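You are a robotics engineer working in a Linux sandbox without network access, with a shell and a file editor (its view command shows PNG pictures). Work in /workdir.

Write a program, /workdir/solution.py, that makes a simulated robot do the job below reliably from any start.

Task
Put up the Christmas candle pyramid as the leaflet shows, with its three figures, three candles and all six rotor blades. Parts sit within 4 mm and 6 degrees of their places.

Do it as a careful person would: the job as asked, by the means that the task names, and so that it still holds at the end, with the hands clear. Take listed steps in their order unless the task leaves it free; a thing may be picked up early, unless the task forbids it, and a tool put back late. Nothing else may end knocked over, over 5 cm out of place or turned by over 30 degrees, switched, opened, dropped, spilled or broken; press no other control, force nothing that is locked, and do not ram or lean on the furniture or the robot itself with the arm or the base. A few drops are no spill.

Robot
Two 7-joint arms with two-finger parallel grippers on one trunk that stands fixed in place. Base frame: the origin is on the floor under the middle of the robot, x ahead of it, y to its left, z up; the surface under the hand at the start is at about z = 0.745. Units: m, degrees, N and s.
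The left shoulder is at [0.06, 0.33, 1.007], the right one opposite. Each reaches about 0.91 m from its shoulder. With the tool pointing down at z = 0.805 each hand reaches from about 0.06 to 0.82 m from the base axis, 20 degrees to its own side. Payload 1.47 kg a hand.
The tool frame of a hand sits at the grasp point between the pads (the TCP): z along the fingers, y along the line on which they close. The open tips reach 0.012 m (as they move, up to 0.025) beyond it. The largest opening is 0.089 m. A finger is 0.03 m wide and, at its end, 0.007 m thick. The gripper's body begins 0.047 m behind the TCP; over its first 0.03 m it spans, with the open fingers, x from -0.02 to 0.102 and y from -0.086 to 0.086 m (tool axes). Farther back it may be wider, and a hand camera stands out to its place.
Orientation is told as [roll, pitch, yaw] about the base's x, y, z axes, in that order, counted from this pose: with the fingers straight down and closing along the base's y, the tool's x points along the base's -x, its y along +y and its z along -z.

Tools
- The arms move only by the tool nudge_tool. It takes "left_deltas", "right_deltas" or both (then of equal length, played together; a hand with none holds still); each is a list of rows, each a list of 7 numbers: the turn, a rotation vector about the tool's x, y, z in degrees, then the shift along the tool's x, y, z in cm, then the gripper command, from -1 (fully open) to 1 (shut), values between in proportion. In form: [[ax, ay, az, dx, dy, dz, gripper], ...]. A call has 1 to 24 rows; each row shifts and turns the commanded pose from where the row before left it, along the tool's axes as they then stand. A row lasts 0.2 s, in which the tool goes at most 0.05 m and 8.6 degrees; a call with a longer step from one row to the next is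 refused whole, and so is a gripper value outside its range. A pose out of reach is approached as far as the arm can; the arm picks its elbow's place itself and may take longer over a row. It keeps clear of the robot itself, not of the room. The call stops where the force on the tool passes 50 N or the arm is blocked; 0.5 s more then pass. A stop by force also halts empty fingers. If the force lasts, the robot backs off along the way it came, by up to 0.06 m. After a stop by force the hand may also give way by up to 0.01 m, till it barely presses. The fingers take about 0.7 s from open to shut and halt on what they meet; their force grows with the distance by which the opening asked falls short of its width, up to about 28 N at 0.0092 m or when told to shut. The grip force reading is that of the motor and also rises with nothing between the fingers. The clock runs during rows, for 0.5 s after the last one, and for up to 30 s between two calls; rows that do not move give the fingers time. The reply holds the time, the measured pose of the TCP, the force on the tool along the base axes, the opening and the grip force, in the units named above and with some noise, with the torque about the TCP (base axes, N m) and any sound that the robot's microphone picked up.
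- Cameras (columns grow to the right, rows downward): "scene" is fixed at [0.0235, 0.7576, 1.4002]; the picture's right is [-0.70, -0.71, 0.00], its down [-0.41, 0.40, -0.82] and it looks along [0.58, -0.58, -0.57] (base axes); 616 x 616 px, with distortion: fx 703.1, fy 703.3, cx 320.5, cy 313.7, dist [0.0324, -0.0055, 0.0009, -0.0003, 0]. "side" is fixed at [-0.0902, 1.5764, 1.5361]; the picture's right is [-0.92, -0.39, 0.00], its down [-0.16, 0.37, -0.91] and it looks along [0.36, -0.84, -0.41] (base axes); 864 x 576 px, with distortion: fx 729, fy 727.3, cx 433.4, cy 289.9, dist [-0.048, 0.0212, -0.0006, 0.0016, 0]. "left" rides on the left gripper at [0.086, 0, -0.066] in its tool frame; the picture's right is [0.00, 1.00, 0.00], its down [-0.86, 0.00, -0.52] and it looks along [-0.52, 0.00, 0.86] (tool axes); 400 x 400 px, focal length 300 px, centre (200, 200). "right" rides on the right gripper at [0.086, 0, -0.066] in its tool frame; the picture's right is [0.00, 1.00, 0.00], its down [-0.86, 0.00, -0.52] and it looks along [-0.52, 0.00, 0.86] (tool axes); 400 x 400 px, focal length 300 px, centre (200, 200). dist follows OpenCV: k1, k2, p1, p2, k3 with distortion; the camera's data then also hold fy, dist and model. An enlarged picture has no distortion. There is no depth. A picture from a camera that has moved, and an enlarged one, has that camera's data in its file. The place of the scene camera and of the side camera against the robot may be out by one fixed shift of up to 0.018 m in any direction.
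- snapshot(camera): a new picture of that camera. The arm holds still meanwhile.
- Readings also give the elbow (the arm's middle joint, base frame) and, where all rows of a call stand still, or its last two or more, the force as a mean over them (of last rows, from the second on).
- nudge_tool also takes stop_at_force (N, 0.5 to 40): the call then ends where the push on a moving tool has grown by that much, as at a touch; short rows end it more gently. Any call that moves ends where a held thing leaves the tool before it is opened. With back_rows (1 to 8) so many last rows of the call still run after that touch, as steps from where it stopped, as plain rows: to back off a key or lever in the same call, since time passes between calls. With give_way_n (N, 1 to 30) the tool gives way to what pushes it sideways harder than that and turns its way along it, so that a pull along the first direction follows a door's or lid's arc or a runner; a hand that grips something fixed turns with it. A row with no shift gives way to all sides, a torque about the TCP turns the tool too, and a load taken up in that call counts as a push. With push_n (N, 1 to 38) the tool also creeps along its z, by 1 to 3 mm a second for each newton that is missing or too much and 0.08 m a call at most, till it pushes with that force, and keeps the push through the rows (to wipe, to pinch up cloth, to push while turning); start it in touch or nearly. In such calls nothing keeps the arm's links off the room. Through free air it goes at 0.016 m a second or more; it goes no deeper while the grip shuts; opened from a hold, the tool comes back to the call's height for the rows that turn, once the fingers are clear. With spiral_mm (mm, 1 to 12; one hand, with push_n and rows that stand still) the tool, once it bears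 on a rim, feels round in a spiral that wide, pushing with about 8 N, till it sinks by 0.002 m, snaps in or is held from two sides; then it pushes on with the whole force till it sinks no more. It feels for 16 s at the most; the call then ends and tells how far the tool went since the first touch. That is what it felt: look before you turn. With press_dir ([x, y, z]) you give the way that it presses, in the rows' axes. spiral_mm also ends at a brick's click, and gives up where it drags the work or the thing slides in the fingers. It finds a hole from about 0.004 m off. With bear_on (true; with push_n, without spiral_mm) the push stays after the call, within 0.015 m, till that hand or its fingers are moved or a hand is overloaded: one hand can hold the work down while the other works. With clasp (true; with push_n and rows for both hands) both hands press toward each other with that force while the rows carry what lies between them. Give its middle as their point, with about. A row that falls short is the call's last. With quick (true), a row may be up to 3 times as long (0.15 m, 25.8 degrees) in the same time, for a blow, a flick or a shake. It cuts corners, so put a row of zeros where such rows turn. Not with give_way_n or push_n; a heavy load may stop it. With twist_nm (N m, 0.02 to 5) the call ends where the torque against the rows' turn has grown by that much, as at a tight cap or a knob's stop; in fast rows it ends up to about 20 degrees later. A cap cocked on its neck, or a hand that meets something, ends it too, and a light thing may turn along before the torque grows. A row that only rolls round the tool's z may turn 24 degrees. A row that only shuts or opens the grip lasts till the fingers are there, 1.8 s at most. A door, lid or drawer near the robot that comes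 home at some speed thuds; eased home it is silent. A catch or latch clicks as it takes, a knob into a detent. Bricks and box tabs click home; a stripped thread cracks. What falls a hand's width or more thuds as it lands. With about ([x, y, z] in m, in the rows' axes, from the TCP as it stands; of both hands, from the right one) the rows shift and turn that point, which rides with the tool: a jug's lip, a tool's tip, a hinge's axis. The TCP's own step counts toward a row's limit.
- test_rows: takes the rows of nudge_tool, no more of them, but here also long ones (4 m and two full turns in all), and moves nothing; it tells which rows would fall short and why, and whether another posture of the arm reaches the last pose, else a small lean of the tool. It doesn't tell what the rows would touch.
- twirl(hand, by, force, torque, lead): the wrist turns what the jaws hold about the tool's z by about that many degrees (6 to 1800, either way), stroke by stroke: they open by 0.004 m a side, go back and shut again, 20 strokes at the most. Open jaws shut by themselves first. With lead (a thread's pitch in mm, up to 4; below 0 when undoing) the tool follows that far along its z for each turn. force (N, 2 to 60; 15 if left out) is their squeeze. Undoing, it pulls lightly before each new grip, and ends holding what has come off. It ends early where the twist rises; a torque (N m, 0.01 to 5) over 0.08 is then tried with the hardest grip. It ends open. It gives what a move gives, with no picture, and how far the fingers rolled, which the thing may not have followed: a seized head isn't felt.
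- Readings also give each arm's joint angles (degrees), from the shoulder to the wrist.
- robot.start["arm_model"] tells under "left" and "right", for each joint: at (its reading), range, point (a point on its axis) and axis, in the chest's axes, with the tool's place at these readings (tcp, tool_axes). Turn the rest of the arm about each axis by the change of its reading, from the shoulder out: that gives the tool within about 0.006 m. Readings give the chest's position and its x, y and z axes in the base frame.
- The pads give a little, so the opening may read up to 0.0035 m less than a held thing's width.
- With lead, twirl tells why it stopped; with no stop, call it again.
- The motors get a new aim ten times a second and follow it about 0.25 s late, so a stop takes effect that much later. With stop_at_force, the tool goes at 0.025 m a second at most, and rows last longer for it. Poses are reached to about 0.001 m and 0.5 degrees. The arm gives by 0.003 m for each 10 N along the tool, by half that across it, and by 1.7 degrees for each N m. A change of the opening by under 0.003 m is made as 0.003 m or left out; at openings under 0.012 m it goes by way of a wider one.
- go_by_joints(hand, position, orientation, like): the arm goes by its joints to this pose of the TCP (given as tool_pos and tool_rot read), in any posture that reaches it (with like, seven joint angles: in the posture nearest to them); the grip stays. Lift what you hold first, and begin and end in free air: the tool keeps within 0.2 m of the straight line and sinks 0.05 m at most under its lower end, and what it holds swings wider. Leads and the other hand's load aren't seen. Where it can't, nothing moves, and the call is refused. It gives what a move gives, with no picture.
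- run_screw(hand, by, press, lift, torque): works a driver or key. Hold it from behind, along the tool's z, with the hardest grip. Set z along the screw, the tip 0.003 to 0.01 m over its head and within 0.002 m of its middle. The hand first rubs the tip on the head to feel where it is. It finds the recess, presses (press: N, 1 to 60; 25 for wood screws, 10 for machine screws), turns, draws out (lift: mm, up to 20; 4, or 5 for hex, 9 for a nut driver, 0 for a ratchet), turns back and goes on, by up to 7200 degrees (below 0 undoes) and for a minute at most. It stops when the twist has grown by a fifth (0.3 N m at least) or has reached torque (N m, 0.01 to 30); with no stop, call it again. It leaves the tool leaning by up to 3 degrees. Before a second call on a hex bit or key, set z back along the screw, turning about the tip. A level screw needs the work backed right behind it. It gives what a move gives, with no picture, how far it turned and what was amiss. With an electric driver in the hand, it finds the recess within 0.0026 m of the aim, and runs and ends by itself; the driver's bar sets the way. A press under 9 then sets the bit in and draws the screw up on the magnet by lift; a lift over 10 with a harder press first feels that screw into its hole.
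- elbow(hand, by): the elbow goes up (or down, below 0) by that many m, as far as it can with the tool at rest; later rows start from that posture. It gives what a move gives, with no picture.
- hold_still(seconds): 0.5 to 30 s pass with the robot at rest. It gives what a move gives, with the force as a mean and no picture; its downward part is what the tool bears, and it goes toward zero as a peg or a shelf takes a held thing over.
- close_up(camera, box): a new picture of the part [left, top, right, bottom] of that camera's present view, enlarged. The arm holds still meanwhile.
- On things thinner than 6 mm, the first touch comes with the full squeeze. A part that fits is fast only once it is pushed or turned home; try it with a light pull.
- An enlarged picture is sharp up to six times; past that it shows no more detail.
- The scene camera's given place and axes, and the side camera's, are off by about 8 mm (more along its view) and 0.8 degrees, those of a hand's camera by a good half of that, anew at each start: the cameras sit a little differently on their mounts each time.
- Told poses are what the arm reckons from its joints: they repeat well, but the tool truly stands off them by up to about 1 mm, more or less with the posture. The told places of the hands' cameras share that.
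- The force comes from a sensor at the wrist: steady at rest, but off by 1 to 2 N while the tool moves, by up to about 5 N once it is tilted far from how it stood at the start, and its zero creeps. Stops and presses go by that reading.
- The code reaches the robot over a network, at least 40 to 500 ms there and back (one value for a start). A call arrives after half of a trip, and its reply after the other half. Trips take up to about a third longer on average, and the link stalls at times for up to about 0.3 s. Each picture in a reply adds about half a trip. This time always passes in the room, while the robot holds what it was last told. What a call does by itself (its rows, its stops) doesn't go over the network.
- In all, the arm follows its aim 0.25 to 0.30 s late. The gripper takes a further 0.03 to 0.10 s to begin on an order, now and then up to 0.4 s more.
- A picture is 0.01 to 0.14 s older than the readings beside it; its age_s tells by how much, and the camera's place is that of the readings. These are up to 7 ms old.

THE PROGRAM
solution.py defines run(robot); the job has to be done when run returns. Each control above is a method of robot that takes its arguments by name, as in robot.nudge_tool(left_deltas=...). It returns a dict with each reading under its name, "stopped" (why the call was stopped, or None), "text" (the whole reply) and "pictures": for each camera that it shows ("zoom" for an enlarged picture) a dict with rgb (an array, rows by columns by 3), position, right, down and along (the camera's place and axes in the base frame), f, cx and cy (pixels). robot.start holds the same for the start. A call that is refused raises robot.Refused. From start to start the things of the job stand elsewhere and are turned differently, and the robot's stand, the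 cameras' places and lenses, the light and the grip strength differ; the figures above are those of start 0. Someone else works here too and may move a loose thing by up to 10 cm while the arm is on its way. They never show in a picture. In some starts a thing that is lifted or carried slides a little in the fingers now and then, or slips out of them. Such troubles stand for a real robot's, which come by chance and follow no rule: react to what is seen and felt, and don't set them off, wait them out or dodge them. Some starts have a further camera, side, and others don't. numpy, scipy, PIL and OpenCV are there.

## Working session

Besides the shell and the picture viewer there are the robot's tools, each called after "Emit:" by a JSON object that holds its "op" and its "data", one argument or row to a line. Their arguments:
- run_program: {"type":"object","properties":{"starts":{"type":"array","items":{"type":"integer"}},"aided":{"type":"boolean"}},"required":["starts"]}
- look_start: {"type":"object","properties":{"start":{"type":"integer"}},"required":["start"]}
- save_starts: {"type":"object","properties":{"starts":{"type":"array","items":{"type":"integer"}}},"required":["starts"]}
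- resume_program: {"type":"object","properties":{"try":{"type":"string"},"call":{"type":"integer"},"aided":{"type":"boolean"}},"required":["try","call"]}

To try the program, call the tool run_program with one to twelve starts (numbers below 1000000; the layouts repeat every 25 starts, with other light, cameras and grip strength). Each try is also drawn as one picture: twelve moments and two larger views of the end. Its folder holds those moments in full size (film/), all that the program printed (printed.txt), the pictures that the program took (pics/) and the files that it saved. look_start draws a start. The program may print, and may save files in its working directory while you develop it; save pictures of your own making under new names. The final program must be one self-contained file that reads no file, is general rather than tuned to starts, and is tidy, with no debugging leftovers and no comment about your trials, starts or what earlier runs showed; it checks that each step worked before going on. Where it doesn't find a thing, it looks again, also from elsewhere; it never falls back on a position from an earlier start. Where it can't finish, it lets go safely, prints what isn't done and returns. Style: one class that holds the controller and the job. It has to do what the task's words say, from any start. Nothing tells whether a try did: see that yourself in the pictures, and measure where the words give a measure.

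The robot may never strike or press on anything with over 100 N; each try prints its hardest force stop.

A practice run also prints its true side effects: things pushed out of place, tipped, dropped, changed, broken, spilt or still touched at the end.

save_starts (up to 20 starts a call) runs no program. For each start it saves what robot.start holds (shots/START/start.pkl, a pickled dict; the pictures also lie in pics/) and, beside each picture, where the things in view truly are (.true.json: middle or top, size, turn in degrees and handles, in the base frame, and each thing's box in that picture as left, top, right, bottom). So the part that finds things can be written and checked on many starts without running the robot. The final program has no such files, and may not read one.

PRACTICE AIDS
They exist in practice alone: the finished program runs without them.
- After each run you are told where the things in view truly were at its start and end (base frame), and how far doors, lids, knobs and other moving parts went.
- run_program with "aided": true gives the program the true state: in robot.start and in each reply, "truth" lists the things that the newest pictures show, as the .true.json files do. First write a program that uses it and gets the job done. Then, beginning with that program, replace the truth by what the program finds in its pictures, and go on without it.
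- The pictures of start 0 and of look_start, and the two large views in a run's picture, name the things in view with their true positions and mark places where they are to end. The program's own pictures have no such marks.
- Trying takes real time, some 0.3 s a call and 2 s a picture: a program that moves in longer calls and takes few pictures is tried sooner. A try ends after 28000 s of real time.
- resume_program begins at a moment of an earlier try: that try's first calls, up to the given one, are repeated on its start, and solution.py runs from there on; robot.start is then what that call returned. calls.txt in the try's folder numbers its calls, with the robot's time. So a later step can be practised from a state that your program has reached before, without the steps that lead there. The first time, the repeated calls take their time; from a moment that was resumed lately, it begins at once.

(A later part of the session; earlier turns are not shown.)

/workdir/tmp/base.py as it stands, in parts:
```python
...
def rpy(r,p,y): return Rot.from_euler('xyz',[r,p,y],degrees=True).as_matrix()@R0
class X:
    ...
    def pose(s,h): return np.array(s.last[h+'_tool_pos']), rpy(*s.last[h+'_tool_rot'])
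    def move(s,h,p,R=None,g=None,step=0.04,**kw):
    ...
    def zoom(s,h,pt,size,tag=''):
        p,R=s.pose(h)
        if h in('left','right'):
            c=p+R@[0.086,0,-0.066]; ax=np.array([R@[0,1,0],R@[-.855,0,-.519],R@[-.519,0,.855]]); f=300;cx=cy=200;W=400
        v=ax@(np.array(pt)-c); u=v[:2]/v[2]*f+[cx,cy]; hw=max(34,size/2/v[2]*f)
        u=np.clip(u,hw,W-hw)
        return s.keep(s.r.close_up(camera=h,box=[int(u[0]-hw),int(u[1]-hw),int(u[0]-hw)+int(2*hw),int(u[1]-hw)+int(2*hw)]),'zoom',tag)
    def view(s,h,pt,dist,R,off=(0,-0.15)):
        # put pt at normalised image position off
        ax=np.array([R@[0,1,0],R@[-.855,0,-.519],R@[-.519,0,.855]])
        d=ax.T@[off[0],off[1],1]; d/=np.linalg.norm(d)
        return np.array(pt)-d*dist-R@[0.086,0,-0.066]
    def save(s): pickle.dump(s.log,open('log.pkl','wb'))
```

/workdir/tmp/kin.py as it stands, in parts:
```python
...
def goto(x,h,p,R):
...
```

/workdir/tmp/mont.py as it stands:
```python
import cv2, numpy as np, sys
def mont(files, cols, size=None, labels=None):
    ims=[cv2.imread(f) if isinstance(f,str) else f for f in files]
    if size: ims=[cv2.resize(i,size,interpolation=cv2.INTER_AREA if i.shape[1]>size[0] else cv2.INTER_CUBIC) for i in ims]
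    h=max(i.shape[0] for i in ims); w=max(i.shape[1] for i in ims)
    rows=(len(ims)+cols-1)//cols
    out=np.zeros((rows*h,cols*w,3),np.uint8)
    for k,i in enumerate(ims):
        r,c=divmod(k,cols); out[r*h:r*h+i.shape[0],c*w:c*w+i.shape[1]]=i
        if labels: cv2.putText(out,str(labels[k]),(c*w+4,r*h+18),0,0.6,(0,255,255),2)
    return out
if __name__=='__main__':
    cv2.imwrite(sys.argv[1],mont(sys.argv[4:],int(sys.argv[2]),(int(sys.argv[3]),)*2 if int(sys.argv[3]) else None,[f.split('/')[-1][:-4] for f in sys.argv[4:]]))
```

Emit:
{"op": "run_program", "data": {
  "starts": [0],
  "aided": true
}}

```text
start 0: the program crashed; ended at 78 s after 75 calls; force stops 1, the hardest at 50 N; side effects: none; picture: runs/008_start0/film.png
truly, at the start (base frame, m): pyramid plinth middle [0.703, 0.133, 0.76], turned 0.0 degrees; turntable middle [0.616, 0.346, 0.768], turned -89.0 degrees; wooden snowman middle [0.438, -0.006, 0.756], turned 93.0 degrees; wooden fir middle [0.408, -0.131, 0.756], turned 89.0 degrees; wooden fir middle [0.444, -0.197, 0.757], turned 88.0 degrees; slim red candle middle [0.624, 0.014, 0.772], turned -27.0 degrees; turned pillar middle [0.707, 0.509, 0.815], turned -89.0 degrees; slim red candle middle [0.528, -0.03, 0.778], turned 7.0 degrees; turned pillar middle [0.708, 0.449, 0.815], turned -89.0 degrees; slim red candle middle [0.682, -0.113, 0.778], turned -160.0 degrees; turned pillar middle [0.708, 0.389, 0.815], turned -89.0 degrees; pyramid shaft middle [0.709, 0.329, 0.812], turned -89.0 degrees; three-armed yoke middle [0.562, 0.465, 0.755], turned -89.0 degrees; rotor hub middle [0.521, 0.337, 0.774], turned -89.0 degrees; rotor blade middle [0.734, -0.044, 0.755], turned 36.0 degrees; rotor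 blade middle [0.755, -0.207, 0.755], turned -9.0 degrees
truly, at the end (base frame, m): pyramid plinth middle [0.705, 0.128, 0.76], turned 0.0 degrees; turntable middle [0.616, 0.346, 0.768], turned -89.0 degrees; wooden snowman middle [0.438, -0.006, 0.756], turned 93.0 degrees; wooden fir middle [0.408, -0.131, 0.756], turned 89.0 degrees; wooden fir middle [0.444, -0.197, 0.757], turned 88.0 degrees; slim red candle middle [0.624, 0.014, 0.772], turned -27.0 degrees; turned pillar middle [0.715, 0.507, 0.816], turned -89.0 degrees; slim red candle middle [0.528, -0.03, 0.778], turned 7.0 degrees; turned pillar middle [0.716, 0.443, 0.816], turned -98.0 degrees; slim red candle middle [0.682, -0.113, 0.778], turned -160.0 degrees; turned pillar middle [0.708, 0.389, 0.815], turned -89.0 degrees; pyramid shaft middle [0.709, 0.329, 0.812], turned -89.0 degrees; three-armed yoke middle [0.562, 0.465, 0.755], turned -89.0 degrees; rotor hub middle [0.521, 0.337, 0.774], turned -89.0 degrees; rotor blade middle [0.734, -0.044, 0.755], turned 36.0 degrees; rotor blade middle [0.755, -0.207, 0.755], turned -9.0 degrees
 3.9 None fk [-0.4 -0.4  0.1]
goto left [0.412 0.337 0.903] ikerr 0.0000 [ -15.  -25.   -7.  161. -116.  -13.   98.] [-13.8, -24.6, -7.4, 160.7, -118.5, -12.3, 101.1] err [-0.4 -0.2  0.5] [-0.15 -0.1  -0.03] dt 3.2 None fk [-0.3 -0.7 -0.1]
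goto left [0.439 0.479 0.817] ikerr 0.0000 [ -53.   60.   -2.  100. -117.  -85.   17.] [-52.7, 60.2, -2.4, 100.4, -116.3, -85.3, 17.0] err [ 0.1  0.1 -0.1] [-0.13  0.02  0.21] dt 2.8 None fk [ 0.2 -0.6  0.3]
goto left [0.492 0.286 0.933] ikerr 0.0000 [ 13.  -8.   0. 134. -25.  51.  89.] [13.9, -8.1, -0.1, 134.5, -25.3, 50.6, 89.4] err [-0.3 -0.3 -0.1] [ 0.09 -0.05 -0.1 ] dt 3.8 None fk [-0.2  0.5 -0.2]
goto left [0.394 0.444 0.744] ikerr 0.0000 [ -69.   86.    7.  108. -108.  -89.  -11.] [-29.7, 17.3, 18.3, 140.4, -9.4, 53.5, 12.2] err [-58.  -54.3  -7.1] [ 32.16 129.45  33.18] dt 3.2 stopped (left hand): the force on the tool passed its limit at 50 N (the readings are from after the stop); the commanded pose is now the measured one fk [-0.1 -0.5  0.1]
goto left [0.453 0.465 0.884] ikerr 0.0000 [-51.  -2.   7. 153. -87. -27.  49.] [-43.7, 4.8, 10.3, 155.7, -58.7, 3.3, 33.4] err [ -46.9   26.5 -110.1] [ 6.95 25.19 11.86] dt 2.1 stopped (left hand): the arm was blocked (hand on something outside); the commanded pose is now the measured one fk [ 0.8 -0.1 -0.5]
Traceback (most recent call last):
  File "solution.py", line 121, in run
    for az,pt in ((0,40),(20,85)): look('left',c,az,pt,0.25,0.16,'yoke'); x.zoom('left',c,0.05,('yoke','left')); x.zoom('left',c+[.066,0,0],0.05,('yoke','left'))
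                                   ~~~~^^^^^^^^^^^^^^^^^^^^^^^^^^^^^^^^^
  File "solution.py", line 108, in look
    if goto(x,h,p,R): x.zoom(h,c,size,(tag,h))
                      ~~~~~~^^^^^^^^^^^^^^^^^^
  File "solution.py", line 37, in zoom
    return s.keep(s.r.close_up(camera=h,box=[int(u[0]-hw),int(u[1]-hw),int(u[0]-hw)+int(2*hw),int(u[1]-hw)+int(2*hw)]),'zoom',tag)
                  ~~~~~~~~~~~~^^^^^^^^^^^^^^^^^^^^^^^^^^^^^^^^^^^^^^^^^^^^^^^^^^^^^^^^^^^^^^^^^^^^^^^^^^^^^^^^^^^^^^^^
Refused: -282 is not a number from 0 to 400
```

```bash
cd /workdir; D=$(ls -d runs/* | tail -1); python3 tmp/mont.py tmp/a.png 4 0 $(ls $D/pics/*zoom.png | head -8);  python3 tmp/mont.py tmp/b.png 5 0 $(ls $D/pics/*zoom.png | tail -n +17 | head -15)
```

```text
(no output)
```

View /workdir/tmp/a.png

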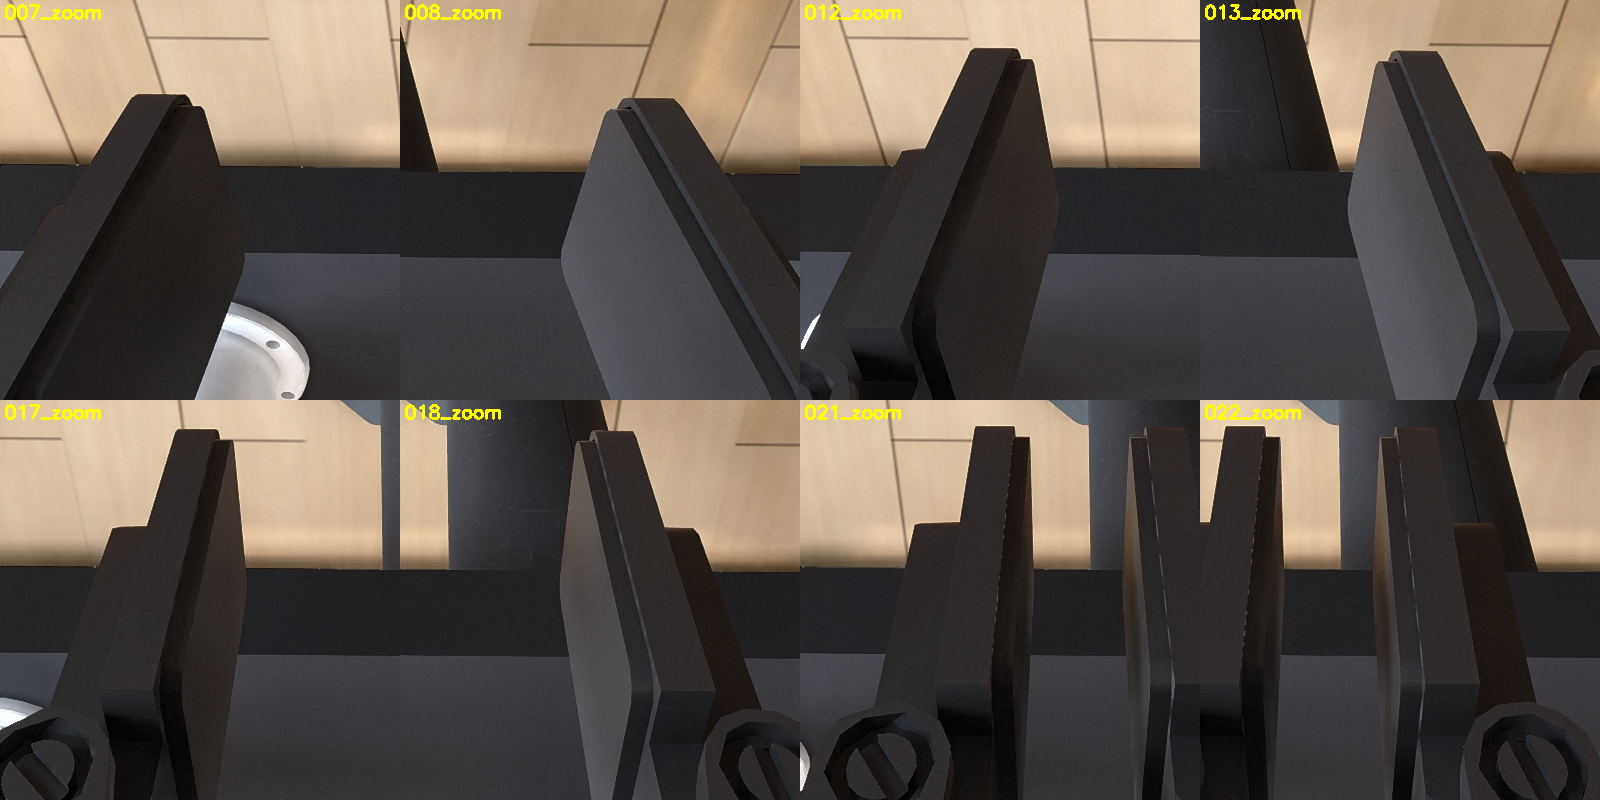

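View /workdir/tmp/b.png

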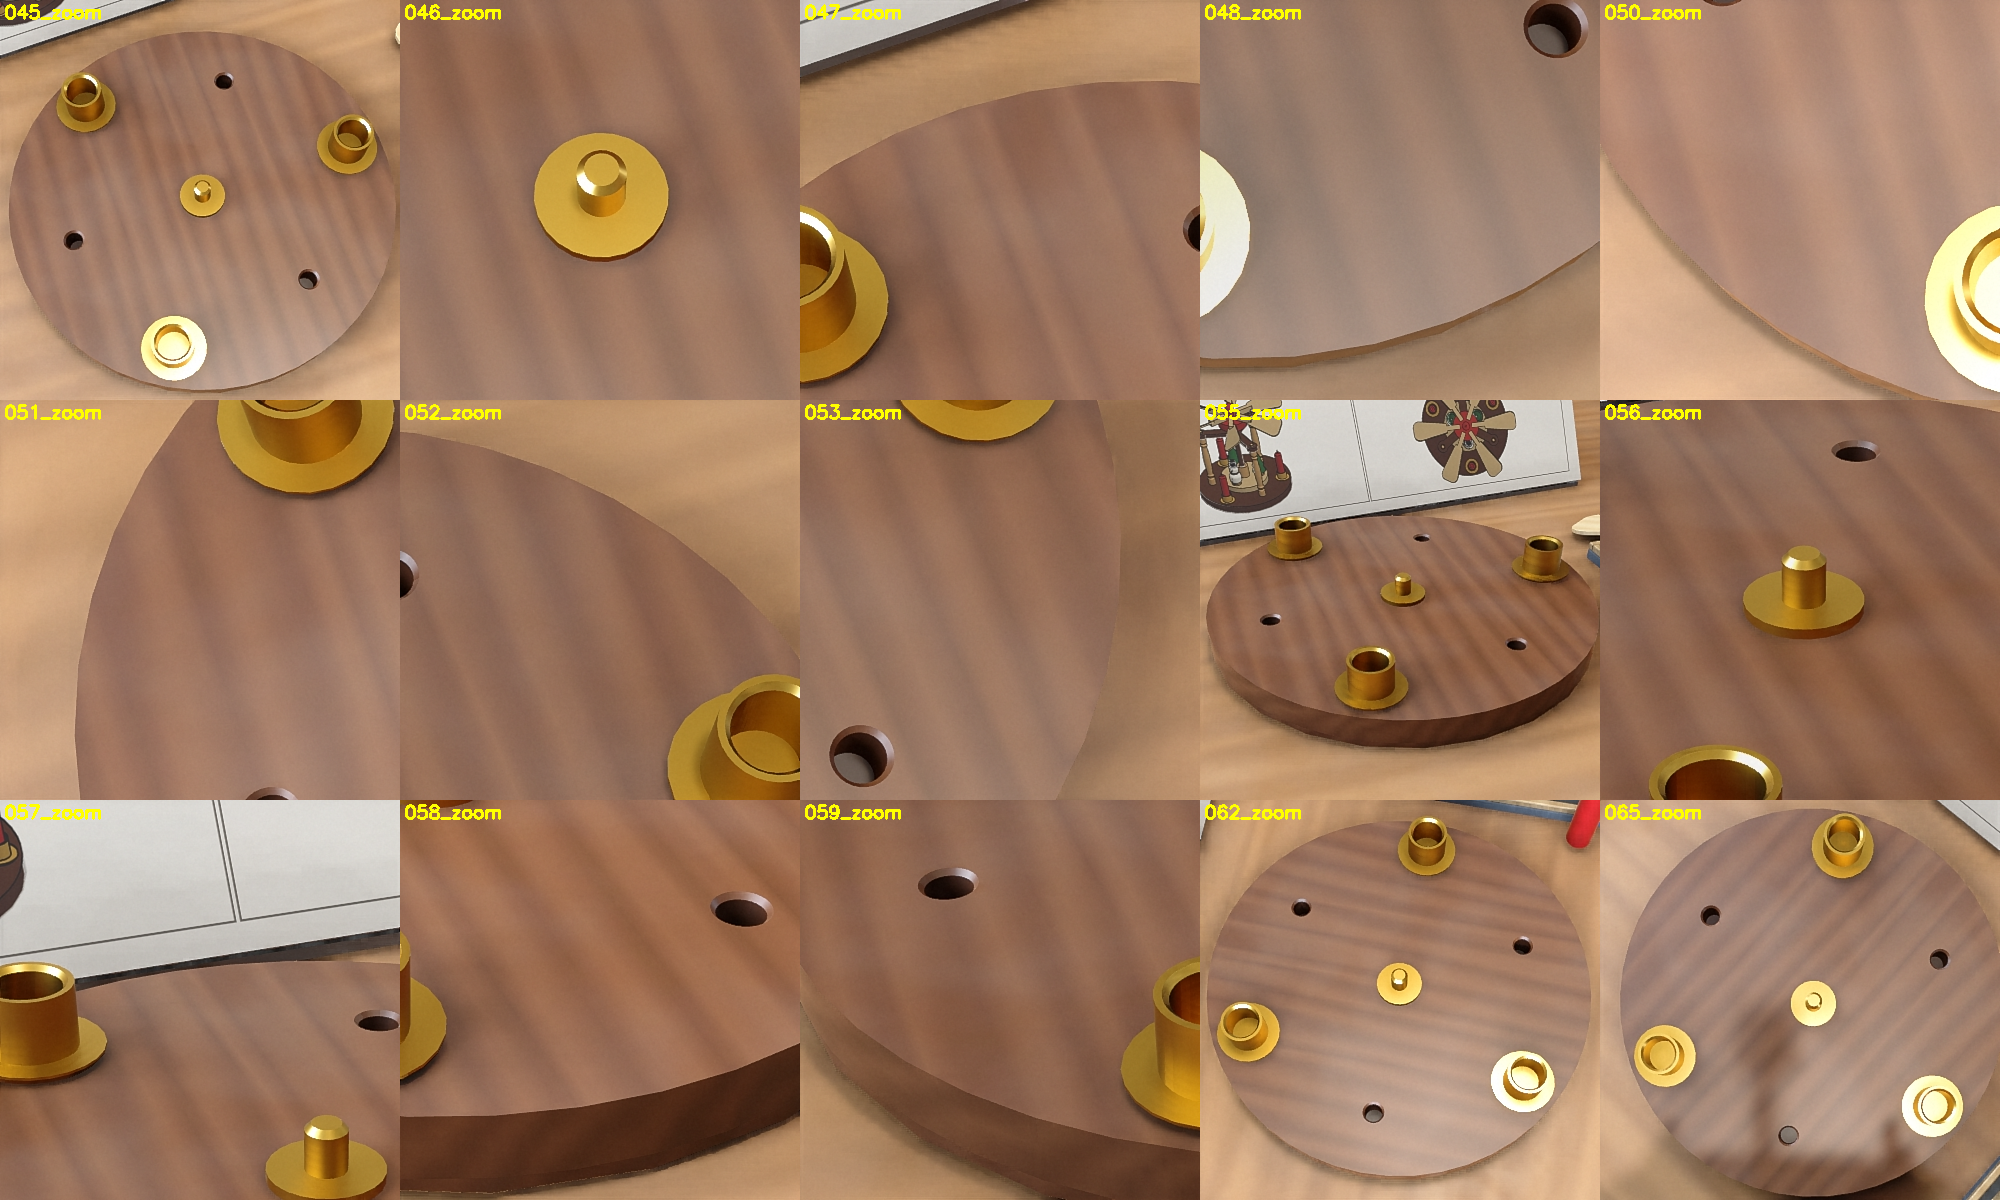

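```bash
cd /workdir; cat > tmp/e3.py <<'E'
def tp(x,h,v):
    p,R=x.pose(h); return p+R@np.array(v)
def tilt(az,pitch):
    return Rot.from_euler('z',az,degrees=True).as_matrix()@Rot.from_euler('y',-pitch,degrees=True).as_matrix()@rpy(0,0,180)
def run(robot):
  x=X(robot)
  try:
    T=robot.start['truth']
    def g(n): return [np.array(t['centre']) for t in T if n in t['name']]
    goto(x,'right',[0.42,-0.3,1.05],rpy(0,0,-90))
    goto(x,'left',[0.5,0.1,1.0],rpy(0,0,180))
    goto(x,'left',[0.55,0.13,0.86],tilt(-20,50))
    goto(x,'right',[0.5,-0.45,0.95],rpy(0,0,180))
    goto(x,'right',[0.55,-0.42,0.86],tilt(0,50))
    for h in ('left','right'):
        for gg in (-1,-0.4,0.2,0.7):
            x.move(h,x.pose(h)[0],g=gg); x.last=robot.hold_still(seconds=1); gap=x.last[h+'_finger_gap']
            for sgn in (-1,1):
                x.zoom(h,tp(x,h,[0,sgn*(gap/2+.003),0.008]),0.05,('finger',h,gg,sgn))
        x.move(h,x.pose(h)[0],g=-1)
        x.move(h,x.pose(h)[0]+[0,0,.12])
    def look(h,c,az,pitch,dist,size,tag,off=(0,-0.25)):
        R=tilt(az,pitch)
        for d in np.arange(dist,0.6,0.01):
            p=x.view(h,c,d,R,off)
            if p[2]>0.9: break
        if goto(x,h,p,R): x.zoom(h,c,size,(tag,h)); return True
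    c=g('turntable')[0]
    for az,pt in ((0,40),(-40,65),(40,20)):
        if look('left',c,az,pt,0.25,0.1,'turntable'): x.zoom('left',c+[0,0,.01],0.05,('turntable','left'))
    c=g('hub')[0]
    for az,pt in ((0,40),(-40,65),(40,20)): look('left',c,az,pt,0.25,0.062,'hub')
    c=g('yoke')[0]
    for az,pt in ((0,40),(20,60)):
        if look('left',c,az,pt,0.25,0.16,'yoke'): x.zoom('left',c,0.05,('yoke','left')); x.zoom('left',c+[.045,0,0],0.05,('yoke','left'))
    for c in (g('shaft')[0],g('pillar')[-1]):
        if look('left',c,0,80,0.3,0.14,'rod',off=(0,0)):
            for dz in (-.04,0,.04): x.zoom('left',c+[0,0,dz],0.06,('rod','left'))
    goto(x,'left',[0.4,0.4,1.05],tilt(0,40))
    for c in (np.array([0.58,-0.06,0.765]),g('blade')[0],g('blade')[1]):
        for az,pt in ((20,50),(-10,65),(60,65)): look('right',c,az,pt,0.25,0.11,'blade')
    look('right',g('candle')[0],20,80,0.25,0.07,'candle',off=(0,0))
    for c in g('fir')+g('snow'):
        look('right',c,30,40,0.25,0.07,'fig')
  finally:
    x.save()
E
cat tmp/base.py tmp/kin.py tmp/e3.py > solution.py
```

```text
(no output)
```

Emit:
{"op": "run_program", "data": {
  "starts": [0],
  "aided": true
}}

```text
start 0: the program ran to its end; ended at 120 s after 95 calls; force stops 0; side effects: none; picture: runs/009_start0/film.png
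truly, at the start (base frame, m): pyramid plinth middle [0.703, 0.133, 0.76], turned 0.0 degrees; turntable middle [0.616, 0.346, 0.768], turned -89.0 degrees; wooden snowman middle [0.438, -0.006, 0.756], turned 93.0 degrees; wooden fir middle [0.408, -0.131, 0.756], turned 89.0 degrees; wooden fir middle [0.444, -0.197, 0.757], turned 88.0 degrees; slim red candle middle [0.624, 0.014, 0.772], turned -27.0 degrees; turned pillar middle [0.707, 0.509, 0.815], turned -89.0 degrees; slim red candle middle [0.528, -0.03, 0.778], turned 7.0 degrees; turned pillar middle [0.708, 0.449, 0.815], turned -89.0 degrees; slim red candle middle [0.682, -0.113, 0.778], turned -160.0 degrees; turned pillar middle [0.708, 0.389, 0.815], turned -89.0 degrees; pyramid shaft middle [0.709, 0.329, 0.812], turned -89.0 degrees; three-armed yoke middle [0.562, 0.465, 0.755], turned -89.0 degrees; rotor hub middle [0.521, 0.337, 0.774], turned -89.0 degrees; rotor blade middle [0.734, -0.044, 0.755], turned 36.0 degrees; rotor blade middle [0.755, -0.207, 0.755], turned -9.0 degrees
truly, at the end (base frame, m): pyramid plinth middle [0.703, 0.133, 0.76], turned 0.0 degrees; turntable middle [0.616, 0.346, 0.768], turned -89.0 degrees; wooden snowman middle [0.438, -0.006, 0.756], turned 93.0 degrees; wooden fir middle [0.408, -0.131, 0.756], turned 89.0 degrees; wooden fir middle [0.444, -0.197, 0.757], turned 88.0 degrees; slim red candle middle [0.624, 0.014, 0.772], turned -27.0 degrees; turned pillar middle [0.707, 0.509, 0.815], turned -89.0 degrees; slim red candle middle [0.528, -0.03, 0.778], turned 7.0 degrees; turned pillar middle [0.708, 0.449, 0.815], turned -89.0 degrees; slim red candle middle [0.682, -0.113, 0.778], turned -160.0 degrees; turned pillar middle [0.708,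 0.389, 0.815], turned -89.0 degrees; pyramid shaft middle [0.709, 0.329, 0.812], turned -89.0 degrees; three-armed yoke middle [0.562, 0.465, 0.755], turned -89.0 degrees; rotor hub middle [0.521, 0.337, 0.774], turned -89.0 degrees; rotor blade middle [0.734, -0.044, 0.755], turned 36.0 degrees; rotor blade middle [0.755, -0.207, 0.755], turned -9.0 degrees
8 -0.115  0.901] ikerr 0.0000 [ 48.  -5.  -1. 167.  39. -35. -15.] [47.4, -5.3, 0.3, 167.0, 39.0, -34.6, -15.3] err [-0.1 -0.4  0.1] [-0.24 -0.09 -0.01] dt 3.4 None fk [-0.4 -0.2 -0.3]
goto right [ 0.341 -0.018  0.901] ikerr 0.0000 [ 79.  30.   6. 129. 102. -71. -22.] [80.4, 30.2, 4.6, 129.1, 102.3, -70.3, -21.8] err [-0.3  0.6  0.2] [ 0.04 -0.01 -0.01] dt 2.4 None fk [-0.5  0.1 -0.5]
goto right [ 0.458 -0.271  0.901] ikerr 0.0000 [-24.  25.  -7. 140. -96. -69.  16.] [-24.1, 25.3, -6.6, 140.0, -95.8, -68.6, 16.0] err [-0.4  0.3  0. ] [ 0.07 -0.09 -0.29] dt 4.9 None fk [ 0.  -0.1 -0.2]
goto right [ 0.572 -0.103  0.907] ikerr 0.0000 [ 34.  11.  -6. 144.  13. -25.  -6.] [33.1, 11.0, -5.1, 143.7, 13.2, -25.0, -6.1] err [-0.3  0.1  0.5] [ 0.03 -0.09  0.1 ] dt 3.2 None fk [ 0.1 -0.9  0.2]
goto right [0.48  0.001 0.905] ikerr 0.0000 [ 66.  37.   0. 114.  92. -62. -33.] [65.7, 36.4, 0.9, 114.3, 91.1, -62.2, -32.4] err [0.1 0.  0.4] [0.31 0.05 0.03] dt 2.7 None fk [-0.5 -1.  -0.5]
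goto right [ 0.605 -0.267  0.905] ikerr 0.0000 [ -12.   16.    0.  125.   87.   60. -136.] [-10.3, 15.9, -1.8, 124.9, 87.2, 60.1, -136.1] err [ 0.2 -0.1  0.1] [ 0.   -0.2  -0.16] dt 3.4 None fk [-0.3  0.1  0. ]
goto right [ 0.593 -0.266  0.907] ikerr 0.0000 [   9.    5.    1.  131.  124.    9. -131.] [4.0, 4.7, 5.9, 131.0, 123.7, 9.2, -131.1] err [-0.2 -0.1 -0.4] [-0.   0.   0.2] dt 2.1 None fk [-0.3 -0.5 -0.1]
goto right [ 0.501 -0.162  0.905] ikerr 0.0000 [ 47.  21.   3. 147.  65. -60. -12.] [46.0, 21.1, 3.8, 147.5, 64.9, -60.8, -12.1] err [ 0.   0.6 -0.3] [ 0.04 -0.01  0.09] dt 3.4 None fk [-0.5 -0.6 -0.2]
goto right [ 0.626 -0.43   0.905] ikerr 0.0000 [ -31.   28.    1.  106.   71.   73. -132.] [-32.4, 28.3, 2.0, 106.4, 70.6, 72.5, -131.7] err [-0.6  0.1 -0. ] [ 0.13  0.02 -0.12] dt 4.0 None fk [ 0.2  0.  -0.2]
REFUSED it found no way there; nothing moved 1.2128689008413215e-16
goto right [ 0.294 -0.197  0.908] ikerr 0.0000 [  58.  -46.   -2.  170.  135.  -26. -118.] [59.9, -46.6, -3.0, 170.6, 133.2, -26.6, -115.8] err [-0.6 -0.3 -0. ] [0.13 0.08 0.13] dt 3.2 None fk [-0.3  0.1  0.2]
goto right [ 0.333 -0.261  0.9  ] ikerr 0.0000 [  -8.  -32.  -17.  169. -123.  -28.   77.] [-6.4, -32.0, -18.8, 169.3, -124.9, -26.9, 78.3] err [-0.2 -0.  -0.3] [-0.08 -0.16 -0.03] dt 6.1 None fk [-0.2 -0.5 -0.2]
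goto right [ 0.324 -0.072  0.908] ikerr 0.0000 [ 36. -31.   0. 169. -66.   4.  71.] [35.7, -31.0, 0.6, 169.4, -64.7, 4.1, 69.6] err [-0.5 -0.3 -0. ] [-0. -0.  0.] dt 2.3 None fk [ 0.4 -0.4  0.3]
```

```bash
cd /workdir; D=$(ls -d runs/* | tail -1); grep -c . $D/printed.txt; python3 tmp/mont.py tmp/b.png 5 0 $(ls $D/pics/*zoom.png | tail -n 22 | head -20)
```

```text
41
```

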